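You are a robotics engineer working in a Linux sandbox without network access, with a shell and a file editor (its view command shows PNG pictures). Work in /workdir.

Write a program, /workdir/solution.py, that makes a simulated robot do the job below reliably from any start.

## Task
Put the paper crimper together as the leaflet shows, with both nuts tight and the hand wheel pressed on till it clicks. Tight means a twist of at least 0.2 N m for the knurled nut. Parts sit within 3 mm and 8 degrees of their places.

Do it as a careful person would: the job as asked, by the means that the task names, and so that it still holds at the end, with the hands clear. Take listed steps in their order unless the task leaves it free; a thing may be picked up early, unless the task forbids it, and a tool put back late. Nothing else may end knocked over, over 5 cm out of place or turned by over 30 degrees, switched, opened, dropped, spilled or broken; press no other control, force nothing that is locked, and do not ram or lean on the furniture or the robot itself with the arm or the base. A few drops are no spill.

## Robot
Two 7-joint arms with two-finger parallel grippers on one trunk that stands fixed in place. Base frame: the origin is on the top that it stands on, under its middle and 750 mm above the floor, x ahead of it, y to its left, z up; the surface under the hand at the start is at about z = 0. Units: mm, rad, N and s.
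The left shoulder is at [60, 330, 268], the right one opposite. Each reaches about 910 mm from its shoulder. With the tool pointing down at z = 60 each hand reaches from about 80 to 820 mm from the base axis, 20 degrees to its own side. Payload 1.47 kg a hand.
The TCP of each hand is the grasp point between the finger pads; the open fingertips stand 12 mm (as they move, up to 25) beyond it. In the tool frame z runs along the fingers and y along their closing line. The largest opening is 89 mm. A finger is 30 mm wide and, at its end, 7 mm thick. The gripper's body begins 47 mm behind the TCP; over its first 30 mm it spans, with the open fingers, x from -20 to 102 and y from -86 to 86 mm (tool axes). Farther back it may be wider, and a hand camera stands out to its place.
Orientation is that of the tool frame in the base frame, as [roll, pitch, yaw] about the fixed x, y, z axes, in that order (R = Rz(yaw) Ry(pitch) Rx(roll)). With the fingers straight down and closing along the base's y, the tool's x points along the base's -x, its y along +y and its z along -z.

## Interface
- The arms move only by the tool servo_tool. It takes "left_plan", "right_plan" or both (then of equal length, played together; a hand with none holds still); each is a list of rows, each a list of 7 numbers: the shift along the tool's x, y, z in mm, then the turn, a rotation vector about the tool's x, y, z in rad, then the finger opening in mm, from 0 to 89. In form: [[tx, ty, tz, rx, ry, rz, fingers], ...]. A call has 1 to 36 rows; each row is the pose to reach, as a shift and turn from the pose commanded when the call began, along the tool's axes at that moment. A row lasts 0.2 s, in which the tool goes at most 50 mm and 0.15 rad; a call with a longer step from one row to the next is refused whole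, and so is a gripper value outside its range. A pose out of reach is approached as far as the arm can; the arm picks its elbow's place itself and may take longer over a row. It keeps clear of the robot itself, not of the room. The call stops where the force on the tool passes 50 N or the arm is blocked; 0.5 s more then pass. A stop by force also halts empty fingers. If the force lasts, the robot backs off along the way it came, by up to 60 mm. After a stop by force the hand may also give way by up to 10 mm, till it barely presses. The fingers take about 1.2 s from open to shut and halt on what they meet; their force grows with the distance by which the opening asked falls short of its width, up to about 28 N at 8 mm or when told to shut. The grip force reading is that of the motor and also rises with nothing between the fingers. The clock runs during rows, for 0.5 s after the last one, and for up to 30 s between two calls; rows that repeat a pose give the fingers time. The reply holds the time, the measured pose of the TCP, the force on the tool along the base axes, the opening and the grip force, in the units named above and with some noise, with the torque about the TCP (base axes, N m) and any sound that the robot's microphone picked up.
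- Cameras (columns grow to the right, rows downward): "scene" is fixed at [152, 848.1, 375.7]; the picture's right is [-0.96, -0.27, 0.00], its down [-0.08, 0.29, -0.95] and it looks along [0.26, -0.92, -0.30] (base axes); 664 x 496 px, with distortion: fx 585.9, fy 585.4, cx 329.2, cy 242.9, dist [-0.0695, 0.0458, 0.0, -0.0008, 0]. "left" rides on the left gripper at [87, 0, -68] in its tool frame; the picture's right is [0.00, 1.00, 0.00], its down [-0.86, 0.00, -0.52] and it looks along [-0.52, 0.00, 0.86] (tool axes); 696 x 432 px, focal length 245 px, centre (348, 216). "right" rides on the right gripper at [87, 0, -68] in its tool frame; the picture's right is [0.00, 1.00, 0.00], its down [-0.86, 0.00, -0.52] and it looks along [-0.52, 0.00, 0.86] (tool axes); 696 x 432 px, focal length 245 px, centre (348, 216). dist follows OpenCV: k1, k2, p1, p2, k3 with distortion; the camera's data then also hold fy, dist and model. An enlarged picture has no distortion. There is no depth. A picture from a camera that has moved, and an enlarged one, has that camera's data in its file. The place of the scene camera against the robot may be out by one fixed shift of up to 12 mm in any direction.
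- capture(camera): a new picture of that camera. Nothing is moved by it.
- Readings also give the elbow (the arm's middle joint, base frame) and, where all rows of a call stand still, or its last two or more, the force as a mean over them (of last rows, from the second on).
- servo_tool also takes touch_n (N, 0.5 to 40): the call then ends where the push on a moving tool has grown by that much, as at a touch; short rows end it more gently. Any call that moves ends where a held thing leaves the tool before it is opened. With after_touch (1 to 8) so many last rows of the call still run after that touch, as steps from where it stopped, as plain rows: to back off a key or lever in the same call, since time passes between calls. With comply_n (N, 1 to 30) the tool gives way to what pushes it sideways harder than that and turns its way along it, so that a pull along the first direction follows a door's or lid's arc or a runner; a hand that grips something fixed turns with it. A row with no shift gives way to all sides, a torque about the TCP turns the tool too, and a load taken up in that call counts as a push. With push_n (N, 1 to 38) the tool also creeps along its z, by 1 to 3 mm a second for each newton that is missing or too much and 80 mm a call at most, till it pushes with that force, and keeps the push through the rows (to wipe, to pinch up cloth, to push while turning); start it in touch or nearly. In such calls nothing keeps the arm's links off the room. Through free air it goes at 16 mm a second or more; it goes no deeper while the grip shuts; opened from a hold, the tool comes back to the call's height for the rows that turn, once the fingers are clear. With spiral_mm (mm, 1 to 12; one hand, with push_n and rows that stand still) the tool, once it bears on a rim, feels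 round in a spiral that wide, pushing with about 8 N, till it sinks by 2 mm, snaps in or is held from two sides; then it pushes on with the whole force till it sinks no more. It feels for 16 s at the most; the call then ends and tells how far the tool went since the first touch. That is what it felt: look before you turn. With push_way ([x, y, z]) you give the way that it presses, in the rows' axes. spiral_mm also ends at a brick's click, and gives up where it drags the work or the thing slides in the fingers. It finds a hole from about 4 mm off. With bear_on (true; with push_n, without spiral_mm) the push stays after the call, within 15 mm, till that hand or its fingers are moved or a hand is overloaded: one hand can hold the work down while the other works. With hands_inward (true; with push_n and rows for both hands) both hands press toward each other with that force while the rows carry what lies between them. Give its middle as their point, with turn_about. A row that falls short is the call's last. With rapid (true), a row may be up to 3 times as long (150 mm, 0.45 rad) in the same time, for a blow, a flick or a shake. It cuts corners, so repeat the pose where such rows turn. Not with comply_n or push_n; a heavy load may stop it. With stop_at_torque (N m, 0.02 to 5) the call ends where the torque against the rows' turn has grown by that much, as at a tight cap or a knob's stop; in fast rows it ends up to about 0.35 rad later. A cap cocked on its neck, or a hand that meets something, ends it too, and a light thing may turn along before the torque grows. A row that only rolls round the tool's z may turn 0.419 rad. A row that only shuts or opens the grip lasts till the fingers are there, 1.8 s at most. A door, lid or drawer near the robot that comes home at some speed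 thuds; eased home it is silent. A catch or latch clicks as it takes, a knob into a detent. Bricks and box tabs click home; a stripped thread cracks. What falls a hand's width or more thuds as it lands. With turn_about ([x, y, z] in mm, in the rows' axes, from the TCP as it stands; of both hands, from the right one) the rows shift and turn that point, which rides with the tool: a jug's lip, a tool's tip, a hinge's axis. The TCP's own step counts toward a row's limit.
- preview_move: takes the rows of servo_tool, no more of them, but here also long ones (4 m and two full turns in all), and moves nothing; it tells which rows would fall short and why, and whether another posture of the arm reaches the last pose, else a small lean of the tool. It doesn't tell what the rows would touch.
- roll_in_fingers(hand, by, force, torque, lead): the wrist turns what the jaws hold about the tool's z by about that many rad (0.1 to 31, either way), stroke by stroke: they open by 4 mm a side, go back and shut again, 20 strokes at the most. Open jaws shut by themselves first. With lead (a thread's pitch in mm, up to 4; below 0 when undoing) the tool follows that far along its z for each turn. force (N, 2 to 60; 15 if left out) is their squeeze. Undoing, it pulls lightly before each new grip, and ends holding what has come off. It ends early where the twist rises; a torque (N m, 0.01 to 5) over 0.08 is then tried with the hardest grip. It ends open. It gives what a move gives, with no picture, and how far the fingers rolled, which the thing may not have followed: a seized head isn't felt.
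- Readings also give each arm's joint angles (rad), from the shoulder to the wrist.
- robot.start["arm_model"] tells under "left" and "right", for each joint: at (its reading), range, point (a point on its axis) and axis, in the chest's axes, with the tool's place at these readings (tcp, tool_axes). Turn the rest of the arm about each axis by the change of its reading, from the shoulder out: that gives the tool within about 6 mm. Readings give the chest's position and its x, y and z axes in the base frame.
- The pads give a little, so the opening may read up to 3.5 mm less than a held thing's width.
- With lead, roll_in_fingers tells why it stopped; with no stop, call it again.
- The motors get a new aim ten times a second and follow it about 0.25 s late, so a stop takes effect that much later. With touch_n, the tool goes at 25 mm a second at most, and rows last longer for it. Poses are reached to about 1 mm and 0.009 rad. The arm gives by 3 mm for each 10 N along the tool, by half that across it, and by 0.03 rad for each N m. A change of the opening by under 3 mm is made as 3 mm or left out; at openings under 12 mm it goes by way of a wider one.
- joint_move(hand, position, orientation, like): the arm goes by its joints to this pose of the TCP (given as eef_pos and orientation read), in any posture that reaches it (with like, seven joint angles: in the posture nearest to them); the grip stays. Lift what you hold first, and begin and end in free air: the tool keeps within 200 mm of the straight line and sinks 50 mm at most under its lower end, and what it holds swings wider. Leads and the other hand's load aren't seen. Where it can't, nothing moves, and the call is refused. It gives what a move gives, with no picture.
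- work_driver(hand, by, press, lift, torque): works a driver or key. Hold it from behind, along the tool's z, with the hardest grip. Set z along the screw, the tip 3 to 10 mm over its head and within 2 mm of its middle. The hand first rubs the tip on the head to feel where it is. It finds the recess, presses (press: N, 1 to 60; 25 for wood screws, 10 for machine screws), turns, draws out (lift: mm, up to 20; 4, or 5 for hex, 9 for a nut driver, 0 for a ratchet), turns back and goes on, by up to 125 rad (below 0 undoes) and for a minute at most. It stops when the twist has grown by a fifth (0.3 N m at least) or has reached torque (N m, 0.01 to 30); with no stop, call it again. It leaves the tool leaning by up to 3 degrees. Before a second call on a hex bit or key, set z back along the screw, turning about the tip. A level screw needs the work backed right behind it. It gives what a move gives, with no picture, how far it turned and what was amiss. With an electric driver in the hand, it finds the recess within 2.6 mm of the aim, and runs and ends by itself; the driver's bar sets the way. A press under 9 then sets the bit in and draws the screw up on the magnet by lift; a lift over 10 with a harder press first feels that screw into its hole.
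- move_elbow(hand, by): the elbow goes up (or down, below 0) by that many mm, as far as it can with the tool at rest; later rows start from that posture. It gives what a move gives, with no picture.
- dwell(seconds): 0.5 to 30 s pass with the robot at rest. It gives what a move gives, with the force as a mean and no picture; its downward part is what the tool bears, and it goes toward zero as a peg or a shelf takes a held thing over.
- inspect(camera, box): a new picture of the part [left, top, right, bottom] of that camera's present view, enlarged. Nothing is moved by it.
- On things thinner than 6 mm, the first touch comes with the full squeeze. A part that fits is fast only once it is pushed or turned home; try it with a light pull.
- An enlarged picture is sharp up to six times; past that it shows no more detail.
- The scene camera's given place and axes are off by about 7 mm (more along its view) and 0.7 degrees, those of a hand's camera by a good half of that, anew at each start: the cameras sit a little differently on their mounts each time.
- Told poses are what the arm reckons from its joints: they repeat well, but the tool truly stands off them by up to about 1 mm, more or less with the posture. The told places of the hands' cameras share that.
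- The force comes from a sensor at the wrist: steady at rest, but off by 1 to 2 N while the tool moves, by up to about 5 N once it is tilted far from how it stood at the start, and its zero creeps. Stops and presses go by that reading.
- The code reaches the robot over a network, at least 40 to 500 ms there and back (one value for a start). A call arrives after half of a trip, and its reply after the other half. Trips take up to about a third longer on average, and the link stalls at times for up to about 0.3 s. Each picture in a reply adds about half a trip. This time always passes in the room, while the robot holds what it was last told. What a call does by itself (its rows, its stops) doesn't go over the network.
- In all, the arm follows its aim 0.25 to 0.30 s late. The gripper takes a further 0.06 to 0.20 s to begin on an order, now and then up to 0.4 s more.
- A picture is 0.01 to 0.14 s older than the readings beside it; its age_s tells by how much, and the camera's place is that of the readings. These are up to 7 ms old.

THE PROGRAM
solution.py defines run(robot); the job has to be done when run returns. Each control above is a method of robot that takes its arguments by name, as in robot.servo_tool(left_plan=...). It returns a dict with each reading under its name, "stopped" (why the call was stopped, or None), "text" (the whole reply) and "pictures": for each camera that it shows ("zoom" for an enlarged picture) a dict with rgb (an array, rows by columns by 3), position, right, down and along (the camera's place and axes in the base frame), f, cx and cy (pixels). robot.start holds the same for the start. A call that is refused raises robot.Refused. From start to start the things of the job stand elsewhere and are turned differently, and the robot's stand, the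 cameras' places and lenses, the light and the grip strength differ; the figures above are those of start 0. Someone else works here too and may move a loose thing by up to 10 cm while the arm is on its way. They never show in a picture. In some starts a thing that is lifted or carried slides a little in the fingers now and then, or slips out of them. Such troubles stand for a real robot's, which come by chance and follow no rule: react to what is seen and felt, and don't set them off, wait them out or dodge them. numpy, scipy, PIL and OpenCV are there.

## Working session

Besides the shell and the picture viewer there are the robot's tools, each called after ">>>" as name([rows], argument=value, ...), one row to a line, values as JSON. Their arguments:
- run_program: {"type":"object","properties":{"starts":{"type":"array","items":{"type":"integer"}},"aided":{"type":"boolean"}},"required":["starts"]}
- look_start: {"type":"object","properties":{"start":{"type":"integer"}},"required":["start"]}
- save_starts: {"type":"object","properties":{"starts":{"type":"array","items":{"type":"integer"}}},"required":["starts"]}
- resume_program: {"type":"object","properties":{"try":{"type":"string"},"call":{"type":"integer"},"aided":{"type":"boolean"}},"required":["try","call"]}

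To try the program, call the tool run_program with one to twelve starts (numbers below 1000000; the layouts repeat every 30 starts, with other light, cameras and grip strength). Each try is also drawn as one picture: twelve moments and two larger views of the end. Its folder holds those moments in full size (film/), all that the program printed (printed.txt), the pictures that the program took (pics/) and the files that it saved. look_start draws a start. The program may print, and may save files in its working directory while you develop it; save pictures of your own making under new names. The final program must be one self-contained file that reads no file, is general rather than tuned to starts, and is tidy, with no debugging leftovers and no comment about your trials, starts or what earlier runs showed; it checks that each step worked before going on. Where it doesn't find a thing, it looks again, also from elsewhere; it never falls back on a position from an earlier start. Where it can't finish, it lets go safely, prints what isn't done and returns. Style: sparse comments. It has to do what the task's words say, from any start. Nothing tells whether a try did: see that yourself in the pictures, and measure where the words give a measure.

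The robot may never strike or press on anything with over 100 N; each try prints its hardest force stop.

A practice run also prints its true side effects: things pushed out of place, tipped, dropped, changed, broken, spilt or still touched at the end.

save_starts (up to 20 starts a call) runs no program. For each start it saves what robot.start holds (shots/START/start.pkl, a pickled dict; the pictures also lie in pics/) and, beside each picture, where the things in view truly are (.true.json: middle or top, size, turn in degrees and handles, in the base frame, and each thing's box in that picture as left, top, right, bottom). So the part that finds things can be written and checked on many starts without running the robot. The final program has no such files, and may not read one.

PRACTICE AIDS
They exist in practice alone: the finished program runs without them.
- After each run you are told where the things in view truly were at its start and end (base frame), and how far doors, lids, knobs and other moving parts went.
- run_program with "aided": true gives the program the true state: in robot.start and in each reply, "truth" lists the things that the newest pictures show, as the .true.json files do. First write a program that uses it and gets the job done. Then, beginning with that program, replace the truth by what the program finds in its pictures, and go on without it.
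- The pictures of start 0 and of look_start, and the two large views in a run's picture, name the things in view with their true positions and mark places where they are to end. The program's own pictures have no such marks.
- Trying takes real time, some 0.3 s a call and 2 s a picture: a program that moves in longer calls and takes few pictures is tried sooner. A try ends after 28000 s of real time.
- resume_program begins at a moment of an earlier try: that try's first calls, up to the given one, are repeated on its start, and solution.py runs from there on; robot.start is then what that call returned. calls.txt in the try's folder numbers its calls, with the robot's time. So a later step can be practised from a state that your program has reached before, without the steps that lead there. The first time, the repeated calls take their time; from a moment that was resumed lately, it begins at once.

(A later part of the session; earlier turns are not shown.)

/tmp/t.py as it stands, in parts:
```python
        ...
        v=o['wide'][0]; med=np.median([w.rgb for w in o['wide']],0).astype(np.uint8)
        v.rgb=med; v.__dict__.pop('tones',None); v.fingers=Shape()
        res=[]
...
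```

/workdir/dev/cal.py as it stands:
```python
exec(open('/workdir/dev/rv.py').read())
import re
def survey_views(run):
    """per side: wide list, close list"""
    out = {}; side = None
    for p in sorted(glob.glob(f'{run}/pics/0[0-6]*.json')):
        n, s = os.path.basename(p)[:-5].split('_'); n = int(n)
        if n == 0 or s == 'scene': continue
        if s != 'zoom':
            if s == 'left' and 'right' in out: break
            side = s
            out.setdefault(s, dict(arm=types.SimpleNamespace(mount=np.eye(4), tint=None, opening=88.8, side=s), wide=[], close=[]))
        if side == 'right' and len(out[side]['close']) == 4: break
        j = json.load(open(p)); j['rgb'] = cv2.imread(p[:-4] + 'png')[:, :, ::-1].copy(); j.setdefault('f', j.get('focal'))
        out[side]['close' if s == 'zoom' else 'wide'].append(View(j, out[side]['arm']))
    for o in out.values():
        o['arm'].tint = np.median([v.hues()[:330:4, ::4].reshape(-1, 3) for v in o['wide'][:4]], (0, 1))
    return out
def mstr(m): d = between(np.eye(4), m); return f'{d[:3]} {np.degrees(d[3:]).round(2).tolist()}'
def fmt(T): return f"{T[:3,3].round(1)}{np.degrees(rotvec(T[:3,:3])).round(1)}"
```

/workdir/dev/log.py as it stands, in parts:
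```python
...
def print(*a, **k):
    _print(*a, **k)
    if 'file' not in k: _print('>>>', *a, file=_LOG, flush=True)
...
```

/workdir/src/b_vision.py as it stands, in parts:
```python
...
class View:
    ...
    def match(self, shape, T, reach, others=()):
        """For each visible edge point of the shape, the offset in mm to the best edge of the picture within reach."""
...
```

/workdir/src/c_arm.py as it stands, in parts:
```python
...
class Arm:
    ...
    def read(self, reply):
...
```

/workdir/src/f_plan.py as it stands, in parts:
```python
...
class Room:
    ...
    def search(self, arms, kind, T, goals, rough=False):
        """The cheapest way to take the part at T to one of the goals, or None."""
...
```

```bash
cd /workdir; sed -i 's/v.fingers=Shape()/v.fingers=Shape([[0,0,-900,5,5,5,0]])/' /tmp/t.py; (OMP_NUM_THREADS=1 python /tmp/t.py 0 > /tmp/o0 2>&1 &  OMP_NUM_THREADS=1 python /tmp/t.py 1 > /tmp/o1 2>&1; wait); sort /tmp/o0 /tmp/o1
```

```text
030_start60 left  0.66 0.66 0.66 start 3.4 3 moved 0.0 z  -0.2 [-2.1  0.6  5.5] [0.34, 0.36, -0.13] [-0.71, 0.01, -0.03, -0.7]
030_start60 right 0.65 0.65 0.65 start 1.4 0 moved 0.0 z  -0.1 [1.8 1.9 0.7] [0.48, 0.44, 0.1] [-0.76, -0.19, 0.58, -1.03]
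030_start61 left  0.63 0.63 0.63 start 1.2 1 moved 0.0 z  -0.0 [-0.6  0.4  3.5] [0.16, 0.22, 0.02] [-1.08, -0.25, -0.74, -0.01]
030_start61 right 0.61 0.61 0.61 start 1.0 0 moved 0.0 z   0.1 [ 2.1  2.2 -5.8] [0.2, -0.21, -0.35] [0.03, -0.12, 0.56, -1.07]
030_start63 left  0.61 0.61 0.61 start 2.0 2 moved 0.0 z   0.5 [-1.9  1.1  0.4] [-0.15, -0.03, -0.3] [-1.44, -0.65, -0.84, -0.16]
030_start63 right 0.65 0.65 0.65 start 0.6 0 moved 0.0 z   0.2 [-3.1 -1.4  1.9] [0.38, 0.16, 0.08] [0.22, 0.37, 0.05, -0.8]
030_start64 left  0.63 0.63 0.63 start 3.7 1 moved 0.0 z  -0.2 [ 0.4  0.4 -8.4] [-0.33, -0.27, -0.17] [-0.44, -0.13, -0.34, -0.59]
030_start64 right 0.63 0.63 0.63 start 1.6 0 moved 0.0 z  -0.4 [-0.7  2.7 -0.3] [-0.05, 0.42, 0.12] [0.09, 0.42, -0.04, -0.7]
030_start65 left  0.58 0.58 0.58 start 3.4 5 moved 0.0 z  -0.6 [-3.9 -1.2 -0.9] [-0.05, -0.12, -0.33] [-0.18, 0.43, 0.48, -0.53]
030_start65 right 0.65 0.65 0.65 start 1.5 0 moved 0.0 z   0.0 [2.5 1.4 2.4] [0.45, 0.18, 0.0] [0.14, 0.49, 0.1, -0.27]
030_start66 left  0.63 0.63 0.63 start 3.3 3 moved 0.0 z  -0.0 [ 1.1  4.5 -5.2] [-0.2, 0.12, -0.02] [-0.2, 0.41, -0.66, 0.14]
030_start66 right 0.66 0.66 0.66 start 0.6 1 moved 0.0 z   0.6 [3.6 5.2 2.7] [-0.41, 0.44, -0.2] [-0.88, -0.16, -0.25, -0.78]
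030_start70 left  0.68 0.68 0.68 start 6.9 1 moved 0.0 z  -0.1 [ 1.1  4.  -2.4] [0.04, 0.33, -0.27] [-0.64, -0.26, -0.46, -0.53]
030_start70 right 0.61 0.61 0.61 start 1.1 1 moved 0.0 z   0.1 [-1.9  0.9  8.1] [0.59, -0.22, 0.07] [0.15, 0.46, -0.73, -0.06]
030_start71 left  0.66 0.66 0.66 start 1.6 1 moved 0.0 z  -0.0 [-0.1  6.3 -1.8] [0.74, -0.31, -0.29] [-0.98, -0.2, -0.23, -0.56]
030_start71 right 0.62 0.62 0.62 start 1.8 0 moved 0.0 z   0.1 [2.  0.4 5.9] [0.18, -0.18, -0.06] [-0.31, -0.21, -0.2, -0.34]
030_start73 left  0.62 0.62 0.62 start 2.4 2 moved 0.0 z  -0.0 [-2.4  2.3  5.7] [-0.03, -0.19, 0.15] [0.13, 0.44, -0.19, -0.01]
030_start73 right 0.56 0.56 0.56 start 1.9 0 moved 0.0 z   0.3 [ 3.7  1.5 -2.5] [-0.09, -0.31, 0.19] [0.35, 0.38, -0.62, 0.03]
030_start77 left  0.64 0.64 0.64 start 1.9 0 moved 0.0 z   0.1 [-1.8  2.  -1.2] [0.01, 0.3, -0.24] [-0.86, -0.23, -0.68, -0.31]
030_start77 right 0.65 0.65 0.65 start 1.2 0 moved 0.0 z   0.0 [ 1.1 -2.6 -2.7] [0.27, -0.15, -0.18] [1.18, 1.21, 1.32, -1.08]
030_start78 left  0.70 0.70 0.70 start 5.6 4 moved 0.0 z  -1.3 [-0.   1.5 -5.6] [0.59, -0.24, -0.15] [-0.11, 0.13, 0.58, -1.0]
030_start78 right 0.66 0.66 0.66 start 1.3 1 moved 0.0 z  -0.6 [-2.2 -0.9 -1.7] [0.43, 0.06, 0.4] [0.78, 0.99, -0.18, -0.39]
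030_start80 left  0.58 0.58 0.58 start 7.6 1 moved 0.0 z  -0.3 [ 1.7  3.4 -7.4] [0.11, 0.15, -0.11] [-0.94, -0.14, -0.64, -0.27]
030_start80 right 0.65 0.65 0.65 start 1.4 1 moved 0.0 z   0.4 [2.2 2.  3.4] [0.27, -0.04, 0.24] [-0.44, -0.07, -1.08, 0.07]
033_start60 left  0.67 0.67 0.67 start 3.4 3 moved 0.0 z  -0.2 [-2.   0.5  5.5] [0.3, 0.37, -0.19] [-0.74, 0.12, 0.02, -0.54]
033_start60 right 0.67 0.68 0.68 start 0.9 0 moved 0.0 z   0.0 [1.7 2.  0.5] [0.53, 0.46, 0.1] [-0.81, -0.29, 0.47, -0.92]
033_start63 left  0.60 0.60 0.60 start 2.0 1 moved 0.0 z   0.4 [-1.4  1.1  0.4] [-0.15, -0.13, -0.1] [-1.28, -0.4, -1.0, -0.02]
033_start63 right 0.64 0.64 0.64 start 0.6 0 moved 0.0 z   0.1 [-3.8 -1.4  1.9] [0.38, 0.3, -0.17] [0.08, 0.14, 0.36, -1.08]
033_start65 left  0.58 0.58 0.58 start 3.4 5 moved 0.0 z  -0.5 [-4.3 -1.2 -0.9] [-0.06, -0.03, -0.5] [-0.37, 0.26, 0.6, -0.63]
033_start65 right 0.62 0.62 0.62 start 1.5 1 moved 0.0 z  -0.0 [2.3 1.5 2.4] [0.47, 0.22, -0.07] [-0.08, 0.36, 0.02, -0.36]
033_start66 left  0.61 0.61 0.61 start 3.4 3 moved 0.0 z   0.4 [ 2.2  4.9 -5.7] [-0.19, -0.1, 0.31] [-0.54, 0.59, -1.36, 1.0]
033_start66 right 0.66 0.66 0.66 start 0.8 1 moved 0.0 z  -0.2 [4.3 4.8 3.3] [-0.37, 0.27, 0.13] [0.19, 0.56, 0.23, -0.88]
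033_start68 left  0.62 0.62 0.62 start 3.3 1 moved 0.0 z  -0.4 [-0.5 -0.4  6.3] [0.17, 0.06, 0.2] [-0.38, 0.78, -0.73, 0.44]
033_start68 right 0.66 0.66 0.66 start 1.4 1 moved 0.0 z  -0.1 [ 2.4  5.8 -0.5] [0.01, 0.55, -0.02] [-0.52, 0.35, 0.06, -0.38]
033_start69 left  0.60 0.60 0.60 start 1.4 3 moved 0.0 z   0.0 [-1.9  0.1  5.1] [-0.17, 0.04, 0.28] [-0.24, 0.26, -0.58, 0.31]
033_start69 right 0.63 0.63 0.63 start 3.1 0 moved 0.0 z  -0.6 [-1.8  2.6  1. ] [0.43, 0.09, 0.33] [1.09, 1.16, 0.44, -0.47]
033_start71 left  0.67 0.67 0.67 start 1.5 1 moved 0.0 z  -0.1 [ 0.1  6.  -1.9] [0.71, -0.34, -0.23] [-0.66, -0.12, -0.0, -0.52]
033_start71 right 0.62 0.62 0.62 start 2.0 0 moved 0.0 z   0.1 [1.8 0.4 5.9] [0.13, -0.1, -0.2] [-0.53, -0.33, -0.19, -0.34]
033_start72 left  0.71 0.71 0.71 start 3.1 2 moved 0.0 z  -0.3 [ 2.2  2.4 -2.7] [0.54, 0.29, -0.17] [-0.61, 0.28, -0.54, -0.25]
033_start72 right 0.69 0.69 0.69 start 0.8 1 moved 0.0 z   0.2 [-1.9  4.3 -6.1] [0.21, 0.28, -0.14] [-1.04, -0.43, -0.41, -0.59]
033_start73 left  0.62 0.62 0.62 start 2.4 2 moved 0.0 z  -0.0 [-2.6  2.3  5.7] [-0.03, -0.14, 0.08] [0.08, 0.39, -0.13, -0.05]
033_start73 right 0.56 0.56 0.56 start 1.9 0 moved 0.0 z   0.4 [ 3.1  1.4 -2.7] [-0.1, -0.18, -0.09] [0.07, 0.12, -0.39, -0.13]
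033_start74 left  0.63 0.63 0.63 start 2.0 3 moved 0.0 z  -0.0 [-0.3  2.  -0.5] [0.14, 0.42, 0.15] [-0.68, -0.39, -0.43, -0.33]
033_start74 right 0.66 0.66 0.66 start 2.2 0 moved 0.0 z   0.0 [ 2.1  2.9 -2. ] [0.35, 0.16, -0.24] [-0.16, -0.06, -0.17, -0.76]
033_start78 left  0.71 0.71 0.71 start 5.1 4 moved 0.0 z  -0.4 [ 0.7  2.  -6.2] [0.6, -0.4, 0.08] [-0.72, 0.02, -0.38, -0.37]
033_start78 right 0.65 0.65 0.65 start 1.1 0 moved 0.0 z  -0.1 [-4.6 -0.9 -2.4] [0.4, 0.55, -0.52] [-0.35, -0.18, 0.27, -0.83]
033_start80 left  0.57 0.57 0.57 start 7.7 1 moved 0.0 z  -0.7 [ 1.6  3.1 -7. ] [0.1, 0.16, -0.14] [-0.56, 0.03, -0.14, -0.49]
033_start80 right 0.66 0.66 0.66 start 1.3 0 moved 0.0 z  -0.7 [2.3 1.6 4.4] [0.27, -0.02, 0.07] [0.22, 0.72, -0.14, -0.36]
035_start60 left  0.67 0.67 0.67 start 3.4 3 moved 0.0 z  -0.0 [-2.1  0.5  5.3] [0.3, 0.39, -0.22] [-0.87, 0.01, -0.09, -0.48]
035_start60 right 0.68 0.68 0.68 start 0.9 0 moved 0.0 z  -0.0 [1.7 1.9 0.6] [0.52, 0.44, 0.16] [-0.68, -0.27, 0.47, -1.03]
035_start65 left  0.58 0.58 0.58 start 3.5 5 moved 0.0 z  -0.9 [-4.  -1.7 -0.6] [-0.08, -0.11, -0.37] [0.42, 0.54, 1.24, -0.91]
035_start65 right 0.62 0.62 0.62 start 1.8 0 moved 0.0 z   0.0 [2.2 1.4 2.2] [0.48, 0.23, -0.12] [0.01, 0.31, 0.19, -0.31]
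035_start69 left  0.60 0.60 0.60 start 1.4 3 moved 0.0 z  -0.2 [-1.9 -0.   5.3] [-0.16, 0.04, 0.26] [-0.05, 0.35, -0.34, 0.12]
035_start69 right 0.62 0.62 0.62 start 2.9 0 moved 0.0 z  -0.6 [-2.5  2.6  1.1] [0.42, 0.24, 0.01] [0.77, 0.93, 0.72, -0.74]
035_start78 left  0.71 0.71 0.71 start 5.4 4 moved 0.0 z  -0.9 [-0.1  1.8 -5.9] [0.6, -0.25, -0.18] [-0.49, -0.14, 0.25, -0.88]
035_start78 right 0.66 0.66 0.66 start 1.3 1 moved 0.0 z   0.0 [-2.8 -0.6 -2.5] [0.44, 0.22, 0.14] [-0.21, 0.5, -0.7, -0.03]
035_start81 left  0.61 0.61 0.61 start 7.0 0 moved 0.0 z  -0.5 [ 3.   2.1 -4.4] [0.07, 0.05, -0.43] [-0.72, 0.15, -0.26, -0.25]
035_start81 right 0.61 0.61 0.61 start 1.8 1 moved 0.0 z   0.7 [ 0.8  6.3 -2.4] [0.14, -0.08, 0.44] [-0.49, 0.13, -1.25, 0.38]
035_start82 left  0.63 0.63 0.63 start 1.0 0 moved 0.0 z  -0.0 [-1.3  0.4  0.2] [0.49, -0.14, -0.19] [-0.1, 0.18, 0.43, -0.88]
035_start82 right 0.63 0.63 0.63 start 1.4 0 moved 0.0 z   0.0 [ 2.  -0.   6.2] [0.23, -0.4, -0.34] [-0.21, 0.37, -0.22, -0.47]
035_start83 left  0.58 0.58 0.58 start 2.8 1 moved 0.0 z  -1.2 [-2.6 -0.5  3.6] [0.41, 0.14, -0.38] [-0.15, 0.83, 0.56, -0.34]
035_start83 right 0.62 0.62 0.62 start 1.4 0 moved 0.0 z  -0.0 [-0.1 -3.7 -6.8] [-0.09, 0.15, -0.34] [0.43, 0.27, 1.24, -1.05]
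035_start84 left  0.62 0.62 0.62 start 2.1 3 moved 0.0 z  -0.2 [-1.4  3.  -0.5] [-0.25, 0.12, 0.14] [-0.59, -0.01, -0.54, -0.06]
035_start84 right 0.61 0.61 0.61 start 1.6 0 moved 0.0 z   0.1 [-0.2 -1.   7.7] [0.28, -0.23, -0.03] [0.32, 0.62, -0.25, -0.18]
035_start85 left  0.60 0.60 0.60 start 2.0 5 moved 0.0 z  -0.0 [-2.4  4.8 -0.8] [0.13, -0.17, -0.03] [-0.44, 0.16, -0.29, -0.49]
035_start85 right 0.60 0.60 0.60 start 1.5 0 moved 0.0 z   0.3 [-3.9 -1.6 -4.3] [0.08, -0.04, 0.13] [-0.55, 0.05, -0.47, -0.14]
035_start86 left  0.38 0.59 0.59 start 3.6 5 moved 5.9 z  -0.3 [-5.3  2.   3.6] [0.22, -0.36, 0.31] [-0.44, 0.3, -0.1, -0.25]
035_start86 right 0.60 0.60 0.60 start 1.1 0 moved 0.0 z   0.3 [ 2.3  2.4 11.1] [0.31, 0.06, 0.17] [-0.71, 0.41, -1.24, 0.43]
035_start87 left  0.67 0.66 0.67 start 1.9 0 moved 0.0 z  -0.1 [ 0.5  1.1 -1.1] [-0.05, 0.22, -0.48] [-0.63, -0.09, 0.15, -0.84]
035_start87 right 0.69 0.69 0.69 start 1.1 1 moved 0.0 z   0.2 [-0.2  2.1 -5.4] [0.03, -0.11, 0.27] [0.11, 0.48, -0.07, -0.4]
035_start88 left  0.63 0.63 0.63 start 7.7 0 moved 0.0 z   0.0 [-3.4  5.3 -5.8] [0.18, -0.05, -0.05] [-0.64, -0.25, -0.04, -0.45]
035_start88 right 0.63 0.63 0.63 start 1.2 1 moved 0.0 z  -0.0 [ 2.5 -0.6  0.3] [0.43, -0.42, 0.37] [0.27, 0.54, -0.39, -0.41]
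```

```bash
cd /workdir; python - <<'E'
import glob,re
for f in sorted(glob.glob('runs/0[23]*_*/log.txt')):
    L=open(f).read().split('\n')
    for i,l in enumerate(L):
        m=re.match(r'>>> (.*): it slipped',l)
        if m:
            at=next((re.search(r"\} (\[.*?\]) F",k) for k in L[i::-1][:6] if "} [" in k),None)
            where=L[i-1].split('s',1)[1].strip().split()[0]
            nx=[k for k in L[i:i+40] if 'locate '+m[1] in k and float(k.split()[-2])>0.4][:1]
            pl=[k for k in L[i:i+40] if 'plan' in k][:1]
            print(f[5:16],m[1][:8],where,at and at[1],'->',nx and re.sub(r'\]\[.*?\]',']',nx[0].split('->')[1]),pl and pl[0].split('plan')[1][:40])
E
```

```text
027_start60 nut pick [ 417.4 -300.3  156.5] -> [] []
027_start63 nut pick [ 360.8 -279.3  114.9] ->  [ 385.5 -281.5   13.8] up [-1. -0. -0.] 0.57 3  right c4.3 w26 g13 33>60 seat
027_start67 nut set_down [ 329.7 -185.    70.5] ->  [ 326.8 -190.1   22.4] up [-1. -0. -0.] 0.56 3  right c2.5 w26 g13 30>60 seat
030_start60 nut pick [ 328.3 -226.   121.8] ->  [ 328.9 -224.7   18.7] up [-0.  0.  1.] 0.66 3  right c1.0 w26 g13 8>7 seat
030_start60 hand whe pick [326.2 166.  134.7] ->  [313.4 152.2  23.8] up [-0.  0.  1.] 0.72 3  left c2.5 w45 g13 60>33 seat
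030_start60 hand whe pick [316.2 161.2 181.9] ->  [310.2 114.2  23.7] up [ 0. -0.  1.] 0.72 3  left c2.6 w45 g13 60>33 seat
030_start60 hand whe pick [309.3  99.8 105.5] ->  [312.2  96.5  18.3] up [ 0.4 -0.1  0.9] 0.76 3  left c2.6 w45 g13 30>37 seat
030_start73 bearing  insert [ 331.5 -216.6  296.1] ->  [ 331.1 -218.4   22.4] up [ 0. -0.  1.] 0.67 3  right c2.5 w20 g13 0>0 seat
030_start73 hand whe insert [295.1  71.6 259.7] -> [] []
030_start78 bridge p pick [ 192.1 -345.9  230.2] ->  [ 184.3 -344.5    7.9] up [-0. -0.  1.] 0.69 3  right c2.0 w32 g13 38>37 seat
033_start60 nut set_down [ 317.7 -229.3  280. ] ->  [ 319.9 -228.9   18. ] up [-0. -0. -1.] 0.54 3  right c2.4 w26 g13 0>0 [ 320.  -228.   
033_start60 nut pick [ 320.8 -227.3  278. ] ->  [ 320.6 -227.8   17.9] up [-0.  0. -1.] 0.56 3  right c2.4 w26 g13 0>0 [ 320.  -228.   
033_start60 nut pick [ 320.4 -227.4  159.7] ->  [ 331.2 -244.5   18.3] up [-0.  0. -1.] 0.56 3  right c2.4 w26 g13 0>0 [ 320.  -174.   
033_start60 nut pick [ 320.  -174.9  166.7] ->  [ 306.8 -151.9   18. ] up [ 0.  0. -1.] 0.58 3  right c2.3 w26 g13 0>0 [ 320.  -172.   
033_start60 nut pick [ 320.9 -171.1  173.8] ->  [391.3 -81.7   8.6] up [-0.  0. -1.] 0.52 3  right c2.4 w26 g13 0>0 [ 320.  -172.   
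033_start60 nut pick [ 321.2 -174.6  104.9] ->  [ 322.4 -177.1   17.7] up [-0.  0. -1.] 0.55 3  right c2.3 w26 g13 0>0 [ 320.  -178.   
033_start60 nut set_down [ 320.3 -178.2  277.3] ->  [ 321.3 -178.    17.8] up [-0.  0. -1.] 0.53 3  right c2.3 w26 g13 0>0 [ 320.  -178.   
033_start60 nut pick [ 318.8 -176.6  125. ] ->  [ 320.4 -176.2   17.9] up [-0.  0. -1.] 0.54 3  right c2.3 w26 g13 0>0 [ 320.  -176.   
033_start60 nut pick [ 319.  -175.1  126. ] ->  [ 320.3 -176.3   17.7] up [-0. -0. -1.] 0.54 3  right c2.3 w26 g13 0>0 [ 320.  -176.   
033_start60 nut set_down [ 319.2 -178.2  283.3] ->  [ 320.4 -180.2   17.8] up [ 0.  0. -1.] 0.57 3  right c2.3 w26 g13 0>0 [ 320.  -180.   
033_start60 nut set_down [ 339.5 -176.4  279. ] ->  [ 317.5 -190.5   18. ] up [-0.  0.  1.] 0.64 3  right c1.0 w26 g13 0>0 seat
033_start63 hand whe pick [351.4 232.1 184.3] ->  [331.  206.3  24.5] up [0. 0. 1.] 0.58 3  left c3.0 w45 g13 60>33 seat
033_start66 nut pick [ 324.7 -420.6  183.4] ->  [ 355.3 -444.7   12.9] up [-0.4  0.  -0.9] 0.56 3  right c6.9 w26 g13 37>28 [ 320.8 -301.4
033_start66 nut pick [ 312.6 -290.1  170.6] ->  [ 306.3 -332.6   19.8] up [-0.8  0.   0.6] 0.63 3  right c2.1 w26 g13 7>58 seat
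033_start69 nut pick [ 375.1 -225.4  204.4] ->  [ 422.  -231.     8.2] up [-0.  0. -1.] 0.53 3  right c2.6 w26 g13 0>0 [ 320.  -160.   
033_start69 nut set_down [ 321.7 -157.2  278.3] ->  [ 321.6 -156.1   17.3] up [-0. -0. -1.] 0.53 3  right c2.4 w26 g13 0>0 [ 320.  -156.   
033_start69 nut pick [ 320.2 -156.3  215.3] ->  [ 320.5 -156.6   17.2] up [-0. -0. -1.] 0.53 3  right c2.4 w26 g13 0>0 [ 320.  -156.   
033_start69 nut set_down [ 319.8 -156.5   81.7] ->  [ 320.2 -155.9   16.9] up [-0. -0. -1.] 0.54 3  right c2.4 w26 g13 0>0 [ 320.  -156.   
033_start69 nut pick [ 318.7 -156.1  132. ] ->  [ 318.6 -156.5   17.3] up [-0. -0. -1.] 0.53 3  right c2.4 w26 g13 0>0 [ 320.  -156.   
033_start69 nut pick [ 321.2 -157.8  278. ] ->  [ 320.5 -155.4   17.2] up [-0. -0. -1.] 0.52 3  right c2.4 w26 g13 0>0 [ 320.  -156.   
033_start69 nut pick [ 318.8 -157.1  208.4] ->  [ 353.2 -147.4   20.3] up [-0.8  0.   0.6] 0.55 3  right c1.5 w26 g13 8>45 seat
033_start69 hand whe pick [227.7 207.1 239. ] ->  [222.  196.7  23.5] up [-0. -0.  1.] 0.63 3  left c3.1 w45 g13 60>33 seat
033_start73 bearing  pick [ 315.4 -285.4  282.9] ->  [ 316.6 -287.9   20.8] up [-0. -0.  1.] 0.73 3  right c2.4 w20 g13 15>15 seat
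033_start73 bearing  insert [ 330.9 -249.3  286.2] ->  [ 330.1 -250.    22.1] up [0. 0. 1.] 0.60 3  right c2.5 w20 g13 0>0 seat
033_start78 bearing  pick [ 397.2 -423.   263. ] ->  [ 416.  -596.4   12.2] up [ 0.  1. -0.] 0.52 3  right c1.9 w26 g13 0>0 [ 340. -244.   2
035_start60 nut pick [ 418.4 -285.3  213. ] ->  [ 383.5 -302.7   13.1] up [-1.  0.  0.] 0.61 3  right c6.0 w26 g7 47>45 seat
035_start69 nut pick [ 376.5 -225.1  121.3] ->  [ 372.3 -224.    18.5] up [-0. -0.  1.] 0.59 3  right c1.0 w26 g13 0>0 seat
035_start78 bridge p pick [ 192.9 -345.   145.6] ->  [ 183.6 -347.4    9. ] up [-0. -0.  1.] 0.71 3  right c2.6 w32 g13 45>45 seat
035_start82 bearing  pick [ 361.6 -194.1  213.1] ->  [ 364.3 -189.    22. ] up [-0.  0.  1.] 0.82 3  right c2.4 w20 g13 0>0 seat
035_start82 nut pick [ 357.4 -333.8  280.8] ->  [ 330.1 -316.7   18.5] up [-0.  0. -1.] 0.58 3  right c4.9 w26 g13 60>30 [ 320.8 -301.4
035_start82 nut set_down [ 329.8 -317.6  278.5] ->  [ 323.5 -276.1   18.5] up [-0. -0. -1.] 0.57 3  right c4.9 w26 g13 60>30 [ 320.4 -274.4
035_start82 nut insert [ 295.8 -231.3  315.4] ->  [ 239.4 -241.7   18.5] up [-0.  0. -1.] 0.57 3  right c4.8 w26 g13 60>30 [ 320.4 -240.4
035_start87 bearing  pick [ 326.6 -407.8  228. ] ->  [ 330.1 -459.5    9.8] up [ 1. -0.  0.] 0.58 3  NONE
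035_start88 bearing  pick [ 263.6 -230.5  173.5] ->  [ 257.6 -226.    22. ] up [-0.  0.  1.] 0.81 3  right c2.4 w20 g13 15>15 seat
035_start88 bearing  insert [242.4 -16.1 368.6] ->  [ 275.4 -262.2   22. ] up [-0.  0.  1.] 0.79 3  right c3.2 w20 g13 0>0 seat
```

```bash
cd /workdir; grep -B22 -A12 "^>>> nut: it is not on" runs/035_start82/log.txt | cut -c1-170; echo ======; grep -B14 -A6 "^>>> bearing block: it is n" runs/035_start88/log.txt | cut -c1-170; echo =====; grep -B8 -A3 "^>>> bearing" runs/035_start65/log.txt | cut -c1-170;  grep -B40 -A60 "^>>> hand" runs/035_start65/log.txt | cut -c1-150
```

```text
#590 1016s   frame 0.74 [-0.1  0.2  0.2][0.1 0.  0. ] n 181
#592 1020s   release [ 49.7  17.1 139.8][  -0.    0. -120.] F [ 0.5 -0.5 -0.8] lean 61
#595 1026s tighten
#599 1032s   frame 0.54 [ 0.  -0.1  0.5][ 0.  0. -0.] n 210
#633 1110s     ! servo_tool {'stopped': 'in row 4 (rithe commanded pose is '} [286.   52.2 153.3] F [-0.1  0.3  0. ] op 26.3
#651 1127s   twist [ 4.  6.  9. 11. 20. 25. 23. 19. 18. 11. 11.  7. 12. 23. 32.]
#651 1127s   release None F [-0.8 -0.5  0.8] lean 0
#656 1134s frame 0.62 [ 1.  -0.7 -0.9][-0.  -0.1 -0.2] n 334
#659 1136s frame 0.66 [-0.9  1.3  0.3][0.2 0.1 0.2] n 246
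#660 1136s SEATED nut ov 0.72 0.61 [0.1 0.2 0.1] tilt 0.001 [0.61, 0.23]
#669 1145s locate nut [ 190. -350.] -> [ 191.5 -347.    18.5][-0.  0. 87.] up [-0. -0.  1.] 0.68 3
#669 1145s plan right c2.3 w26 g13 45>45 seat
#677 1168s picked ov 0.83 0.61 op 26.6 held [-0.2  0.   0.4] F [-0.7  0.7 -0.4]
#677 1168s insert
#678 1172s   LOW ELBOW joint_move right [-235.1 -290.2  271.1]
#678 1172s     ! joint_move {'stopped': 'stopped (right hand): the held thing left the tool; the commanded pose is now the measured', 'heard': 'thud', 'stopped (right han
#679 1173s insert FAILED it slipped out of the fingers 
>>> nut: it slipped out of the fingers
#724 1251s survey [307.5   4.2   0.1][ 0.  0. 96.] [array([-1.3,  0.4,  0.2]), array([ 2. , -0. ,  6.2])] {'bea': [], 'pre': [], 'dri': [[574, 324], [492, -584], [576, 28
#724 1251s tighten
#728 1258s   frame 0.64 [-0.1 -0.3  0.4][-0.  -0.   0.2] n 240
#733 1267s tighten FAILED it is not on its stud 0.64
>>> nut: it is not on its stud
#779 1352s survey [307.7   4.2   0.2][ 0.  0. 96.] [array([-1.3,  0.4,  0.2]), array([ 2. , -0. ,  6.2])] {'bea': [], 'pre': [], 'dri': [[574, 324], [574, 282], [492, -58
#788 1363s locate nut [ 240. -242.] -> [ 239.4 -241.7   18.5][ 33. 177.   0.] up [-0.  0. -1.] 0.57 3
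#788 1363s plan right c4.8 w26 g13 60>30 [ 320.4 -240.4   22.1]
#796 1389s picked ov 0.83 0.68 op 26.6 held [ 0.   0.  -0.6] F [ 0.5 -1.2 -1.1]
#796 1389s set_down
#797 1389s     REFUSED joint_move it found no way ther [ 325.  -223.2  278.7]
#798 1389s     REFUSED joint_move it found no way ther [ 403.1 -191.8  380. ]
#801 1395s   load 0.73 [ 0.6 -0.   0. ][-0.1 -0.1 -0. ] raw [ 1.3 -0.  -0.6] net [ 0.6 -0.   0. ]
#803 1401s   release [-244.3   10.8   26.7][ 20. -92. -51.] F [ 0.1 -0.1 -0.7] lean 30
#815 1415s locate nut [ 320. -242.] -> [ 322.  -241.    22.1][ 80.  61. -80.] up [-1.  0. -0.] 0.62 3
#815 1415s plan right c3.5 w26 g13 30>60 seat
#823 1434s picked ov 0.29 0.63 op 25.9 held [0.1 0.  0.3] F [-0.7  0.4 -0.9]
======
#134 220s   frame 0.63 [ 0.1 -0.8  0.4][-0.  -0.   0.2] n 463
#136 228s   release [-49.8  -0.3  52.3][ -0.   0. 180.] F [-0.4  0.8 -0.6] lean 15
#141 236s frame 0.61 [-0.2  0.6 -1.2][ 0.1  0.3 -0.4] n 502
#144 240s frame 0.60 [-1.1 -0.4  0.3][-0.1 -0.1 -0.1] n 505
#145 240s SEATED bearing block ov 0.74 0.81 [-0.4 -0.2 -1. ] tilt 0.010 [0.81, 0.65]
#155 250s locate bearing block [ 386. -402.] -> [ 384.6 -402.3   13. ][57. 86. 86.] up [ 0.  1. -0.] 0.73 3
#155 250s plan right c1.5 w26 g13 8>7 [ 320. -256.   22.]
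#163 270s picked ov 0.99 0.81 op 25.9 held [0.2 0.  0.2] F [ 0.2 -0.1 -0.7]
#163 270s set_down
#165 271s   load 0.88 [-0.3  0.  -0.3][-0.3  0.2  0.1] raw [-0.2  0.  -0.4] net [-0.3  0.  -0.3]
#167 278s   release [  21.5 -278.4   23.6][ 32. 109. 109.] F [-0.4 -0.2 -0.1] lean 8
#179 291s locate bearing block [ 320. -256.] -> [ 320.7 -256.    22. ][ 89. -12. -12.] up [0. 1. 0.] 0.76 3
#179 291s plan right c3.7 w20 g13 30>60 seat
#183 299s pick FAILED it is no longer where it was 0.01
>>> bearing block: it is no longer where it was
#193 310s locate bearing block [ 320. -256.] -> [ 320.2 -255.2   22. ][ -0.  -0. -11.] up [ 0. -0.  1.] 0.00 3
#202 320s locate bearing block [ 294. -162.] -> [ 293.6 -161.9   22. ][90. -9. -9.] up [0. 1. 0.] 0.80 3
#202 320s plan right c3.7 w20 g13 30>60 seat
#210 336s picked ov 0.97 0.84 op 19.5 held [ 0.2  0.  -0.3] F [-0.5  0.6 -0.5]
#210 336s insert
#211 336s     REFUSED joint_move it found no way ther [256.4  40.2 275.6]
--
#213 342s insert FAILED it slipped out of the fingers 
>>> bearing block: it slipped out of the fingers
#257 409s survey [216.    3.6  -0. ][-0.  0. 18.] [array([-3.4,  5.3, -5.8]), array([ 2.5, -0.6,  0.3])] {'bea': [[276, -262]], 'pre': [[296, -384], [184, -236]], 'dri': 
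#259 415s frame 0.62 [ 0.4  0.6 -0.6][ 0.1  0.  -0.1] n 485
#262 419s frame 0.70 [-1.8 -1.2 -0.8][-0.1 -0.  -0. ] n 479
#263 419s NOT SEEN bearing block ov 0.97 0.09 [-0.7 -0.   4.5] tilt 0.007 [0.08, 0.09]
#265 422s frame 0.58 [1.6 0.7 1.3][ 0.1 -0.   0.5] n 482
#266 422s NOT SEEN bearing block ov 0.97 0.07 [ 0.8 -0.1  7.3] tilt 0.007 [0.03, 0.07]
#268 427s frame 0.70 [-1.1  0.2 -0.4][-0.1  0.1 -0.2] n 561
#269 427s NOT SEEN bearing block ov 0.97 0.13 [1.8 0.3 6.7] tilt 0.001 [0.11, 0.13]
#271 429s frame 0.68 [0.7 0.2 0.3][ 0.  -0.  -0.3] n 493
#272 429s NOT SEEN bearing block ov 0.97 0.16 [1.8 0.4 7.3] tilt 0.000 [0.14, 0.16]
#274 434s frame 0.63 [ 0.  -0.3  0.2][0.1 0.  0.1] n 517
#275 434s NOT SEEN bearing block ov 0.97 0.18 [ 0.1 -0.  -0. ] tilt 0.004 [0.18, 0.17]
>>> bearing block: it is not seen on its seat
#320 501s survey [215.9   3.6  -0.1][ 0.  0. 18.] [array([-3.4,  5.3, -5.8]), array([ 2.5, -0.6,  0.3])] {'bea': [[276, -262]], 'pre': [[296, -384], [184, -236]], 'dri': 
#329 512s locate bearing block [ 276. -262.] -> [ 275.4 -262.2   22. ][   0.   -0. -167.] up [-0.  0.  1.] 0.79 3
#329 512s plan right c3.2 w20 g13 0>0 seat
#337 533s picked ov 0.97 0.86 op 19.5 held [ 0.1  0.  -0.3] F [-0.4 -0.2 -0.5]
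#337 533s insert
#339 535s   load 0.90 [ 0.1  0.  -0. ][-0.3  0.2  0.1] raw [ 0.2  0.  -0.2] net [ 0.1  0.  -0. ]
=====
#101 177s plan right c2.2 w26 g13 8>7 [ 344.  -306.    18.8]
#109 200s picked ov 0.99 0.81 op 25.9 held [-0.2  0.  -0.5] F [-0.3 -0.4 -0.8]
#109 200s set_down
#111 204s   load 0.87 [ 0.2 -0.1 -0.1][ 0.   0.2 -0.3] raw [ 0.5 -0.1 -0.4] net [ 0.2 -0.1 -0.1]
#113 210s   release [-190.1  205.3   20.1][ 43. -82.  44.] F [-0.6 -0.2  0.1] lean 8
#125 226s locate bearing block [ 344. -306.] -> [ 344.9 -305.4   18.8][-47. -81. -47.] up [1. 0. 0.] 0.68 3
#125 226s plan right c3.6 w26 g13 30>60 [ 344. -306.   22.]
#133 249s pick FAILED the fingers did not close on it 0.68
>>> bearing block: the fingers did not close on it
#143 260s locate bearing block [ 344. -306.] -> [ 355.  -313.7   18.8][  0. -90.   0.] up [ 1. -0.  0.] 0.00 3
#152 272s locate bearing block [ 304. -258.] -> [ 304.  -258.2   18.8][ 23. -88.  23.] up [ 1.  0. -0.] 0.73 3
#152 272s plan right c3.3 w26 g13 30>60 [ 344. -300.   22.]
#555 1109s     ! servo_tool {'stopped': 'in row 6 (rithe commanded pose is '} [311.9 -44.  153.8] F [1.3 2.4 0.2] op 25.9
#565 1122s   twist [ 6.  9. 13. 18. 17. 26. 31.]
#565 1122s   release None F [0.2 0.1 0.1] lean 0
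#570 1129s frame 0.68 [-0.8 -0.1 -0.8][ 0.  -0.  -0.2] n 234
#573 1132s frame 0.60 [-0.4  0.6  1.5][ 0.1  0.4 -0.1] n 260
#574 1132s SEATED nut ov 0.68 0.54 [ 0.4 -0.4 -0.4] tilt 0.004 [0.54, 0.2]
#574 1132s tighten
#578 1138s   frame 0.72 [ 1.1 -0.3 -1.1][-0.2 -0.5 -0. ] n 171
#585 1150s   twist [ 8. 24. 37.]
#585 1150s   release None F [ 0.3 -0.5  0.1] lean 0
#599 1171s locate hand wheel [332. 188.] -> [333.4 185.1  24.5][  -0.   -0. -168.] up [0. 0. 1.] 0.55 3
#599 1171s plan left c3.0 w45 g13 60>33 seat
#607 1196s picked ov 0.96 0.79 op 44.4 held [0.2 0.  0.2] F [1.1 0.6 0. ]
#607 1196s insert
#609 1200s   load 0.79 [ 0.8 -0.1  1.8][-0.   0.4 -0.3] raw [ 0.9 -0.1  1.8] net [ 0.8 -0.1  1.8]
#610 1200s   frame 0.72 [-0.   2.  -1.3][0.2 0.  0.3] n 199
#612 1210s   frame 0.71 [ 1.2 -1.2  0.3][-0.1  0.1 -0. ] n 188
#613 1210s   stub 0.82 [-80.8   0.4  47.6]
#615 1213s   load 0.81 [-0.  0. -0.][-0.  -0.2 -0.2] raw [ 0.8 -0.1  1.8] net [ 0.8 -0.1  1.8]
#617 1218s     ! servo_tool {'stopped': 'in row 11 (luch as was asked; the '} [361.4 -81.9  57.7] F [ 3.  -0.3  0.8] op 44.4
#619 1220s   load 0.81 [-0.  0.  0.][-0.1  0.1 -0.1] raw [ 0.8 -0.1  1.9] net [ 0.8 -0.1  1.8]
#621 1225s     ! servo_tool {'stopped': 'in row 8 (lech as was asked; the c'} [361.1 -82.1  57.5] F [ 2.7 -0.2  0.6] op 44.4
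#624 1230s     ! servo_tool {'stopped': 'in row 8 (lech as was asked; the c'} [361.7 -81.9  55.7] F [1.7 0.1 0.2] op 44.4
#627 1235s   press
#628 1237s        press [347.8 -76.9  58.4] F [ 3.  -1.8 -1.6] 3.5 M [-8.  2. 10.]
#629 1238s        press [347.6 -76.6  58.7] F [ 5.3 -4.7 -2.4] 7.1 M [-13.  -5.  16.]
#630 1240s        press [347.5 -76.4  58.9] F [ 7.2 -5.5 -2.1] 9.1 M [-14.  -7.  17.]
#631 1241s        press [347.5 -76.5  59.3] F [ 9.  -6.2 -2.3] 10.9 M [-17. -10.  16.]
#632 1242s        press [347.4 -76.4  59.5] F [10.7 -6.7 -1.9] 12.6 M [-15.  -9.  14.]
#633 1244s        press [347.3 -76.2  59.8] F [13.5 -9.4 -3.8] 16.5 M [-19. -14.  16.]
#634 1245s        press [346.  -74.6  60.2] F [15.9 -8.5 -4. ] 18.0 M [-17. -19.  15.]
#635 1247s        press [344.6 -73.2  60.4] F [16.5 -7.8 -4.4] 18.3 M [-16. -20.  13.]
#636 1248s        press [343.3 -73.1  60.1] F [16.7 -7.  -4.6] 18.1 M [-16. -21.  10.]
#637 1250s        press [344.1 -75.5  56.9] F [ 1.2  3.  -1.1] 3.2 M [-1.  3. -4.]
#638 1251s        press [339.9 -70.8  59.9] F [16.1 -8.1 -3.7] 18.0 M [-10.  -5.  25.]
#638 1251s       ! servo_tool {'heard': 'snap'} [339.9 -70.8  59.9] F [16.1 -8.1 -3.7] op 44.4
#639 1252s        press [339.7 -71.5  59.7] F [13.  -5.2 -2.4] 14.0 M [-14.  -9.  14.]
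#639 1252s   release [-70.8  -0.1  50.4][-90. -53.  91.] F [13.  -5.2 -2.4] lean 33
#644 1262s frame 0.33 [ 3.4 -3.2  0.4][-0.2  0.1  0.3] n 228
#647 1267s see_frame FAILED the frame is not where it was 0.26
>>> hand wheel: the frame is not where it was
#690 1353s survey [253.7 -33.7   0.1][  0.   0. 155.] [array([-4. , -1.7, -0.6]), array([2.2, 1.4, 2.2])] {'bea': [], 'pre': [[22, 72]], 'dri': [[576,
#692 1360s frame 0.62 [-0.4  0.6 -0. ][ 0.1 -0.1  0.2] n 228
#695 1365s frame 0.55 [-0.4 -1.3 -0.1][-0.2 -0.  -0.3] n 241
#696 1365s SEATED hand wheel ov 0.83 0.71 [ 0.3  0.  -1.1] tilt 0.007 [0.71, 0.71, 0.7, 0.69]
>>> The crimper is together.
#698 1371s real 1980 cpu 113 grip 28.6
```

```bash
cd /workdir; grep -h "twist" runs/035_*/log.txt | cut -d' ' -f3- | tr -s ' ' | tr '\n' ';'; echo; grep "ELBOW\|elbow\|ODD\|ASKEW\|NOT SEEN\|REFUSED" runs/035_*/log.txt | cut -c10-150 | grep -v REFUSED; grep -c REFUSED runs/035_*/log.txt; grep -B8 -A3 "^>>> nut: the fingers" runs/035_start69/log.txt | cut -c1-170
```

```text
 twist [27. 22. 19. 14. 8. 4. 13. 25. 36.]; twist [24. 19. 17. 12. 7. 13. 23. 33.]; twist [32.]; twist [23. 33.]; twist [ 6. 9. 13. 18. 17. 26. 31.]; twist [ 8. 24. 37.]; twist [ 6. 7. 12. 14. 23. 26. 31.]; twist [23. 30. 25. 21. 17. 16. -3. 2. 20. 26. 33.]; twist [28. 21. 17. 14. 11. 3. 15. 28. 35.]; twist [13. 7. 3. 13. 27. 28.]; twist [ 7. 11. 13. 15. 14. 12. 8. 11. 18. 24. 28. 32.]; twist [ 2. 9. 24. 36.]; twist [15. 8. 7. 9. 22. 34.]; twist [ 4. 6. 9. 11. 20. 25. 23. 19. 18. 11. 11. 7. 12. 23. 32.]; twist [17. 14. 9. -5. 17. 30.]; twist [19. 12. 6. 1. 16. 28.]; twist [ 5. 7. 6. 11. 17. 18. 13. 7. 1. 15. 23. 26. 31.]; twist [27. 31.]; twist [ 9. 1. 16. 30.]; twist [20. 35.]; twist [18. 12. 11. 7. 23. 19. 27. 33.]; twist [15. 13. 5. 20. 32.]; twist [29. 28. 27.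 27. 23. 17. 16. 12. 15. 28. 42.]; twist [23. 20. 15. 11. 6. 19. 26. 34.]; twist [24. 38.]; twist [32.]; twist [ 5. 12. 15. 16. 11. 5. 11. 20. 16. 19. 30.]; twist [29.];
start60/log.txt:#113 213s   LOW ELBOW servo_tool left [135.8  49.  331. ]
start60/log.txt:#114 217s   LOW ELBOW servo_tool left [136.9  46.1 311. ]
start78/log.txt:#239 407s ASKEW top roller ov 0.72 0.78 [ 2.2  0.2 -2.7] tilt 0.004 [0.78, 0.4, 0.48, 0.6]
start81/log.txt:#188 331s ASKEW top roller ov 0.82 0.80 [ 2.1 -0.2 -1.7] tilt 0.002 [0.8, 0.4, 0.44, 0.51]
start82/log.txt:#678 1172s   LOW ELBOW joint_move right [-235.1 -290.2  271.1]
start88/log.txt:#263 419s NOT SEEN bearing block ov 0.97 0.09 [-0.7 -0.   4.5] tilt 0.007 [0.08, 0.09]
start88/log.txt:#266 422s NOT SEEN bearing block ov 0.97 0.07 [ 0.8 -0.1  7.3] tilt 0.007 [0.03, 0.07]
start88/log.txt:#269 427s NOT SEEN bearing block ov 0.97 0.13 [1.8 0.3 6.7] tilt 0.001 [0.11, 0.13]
start88/log.txt:#272 429s NOT SEEN bearing block ov 0.97 0.16 [1.8 0.4 7.3] tilt 0.000 [0.14, 0.16]
start88/log.txt:#275 434s NOT SEEN bearing block ov 0.97 0.18 [ 0.1 -0.  -0. ] tilt 0.004 [0.18, 0.17]
runs/035_start60/log.txt:5
runs/035_start65/log.txt:2
runs/035_start69/log.txt:0
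runs/035_start78/log.txt:3
runs/035_start81/log.txt:2
runs/035_start82/log.txt:3
runs/035_start83/log.txt:3
runs/035_start84/log.txt:1
runs/035_start85/log.txt:2
runs/035_start86/log.txt:0
runs/035_start87/log.txt:0
runs/035_start88/log.txt:3
#390 807s plan right c1.0 w26 g13 0>0 seat
#398 828s     ! servo_tool {'stopped': 'in row 6 (rimanded pose is now the'} [ 376.5 -225.1  121.3] F [ 0.4 -0.8  0.4] op 0.0
#399 829s pick FAILED it slipped out of the fingers 0.66
>>> nut: it slipped out of the fingers
#445 923s survey [257.1  -2.7  -0.2][-0. -0. 15.] [array([-2. , -0. ,  5.3]), array([-2.5,  2.6,  1.1])] {'bea': [], 'pre': [], 'dri': [[578, 322], [498, -374], [484, -59
#454 935s locate nut [ 374. -228.] -> [ 372.3 -224.    18.5][ -0.  -0. 136.] up [-0. -0.  1.] 0.59 3
#454 935s plan right c1.0 w26 g13 0>0 seat
#462 958s pick FAILED the fingers did not close on it 0.67
>>> nut: the fingers did not close on it
#472 970s locate nut [ 374. -228.] -> [ 368.1 -234.     0.3][  4. 114.  -3.] up [-0.9 -0.  -0.4] 0.00 3
#481 984s locate nut [ 324. -250.] -> [ 325.2 -250.7   18.5][ -0.   0. 132.] up [-0.  0.  1.] 0.64 3
#481 984s plan right c1.0 w26 g13 8>7 seat
```

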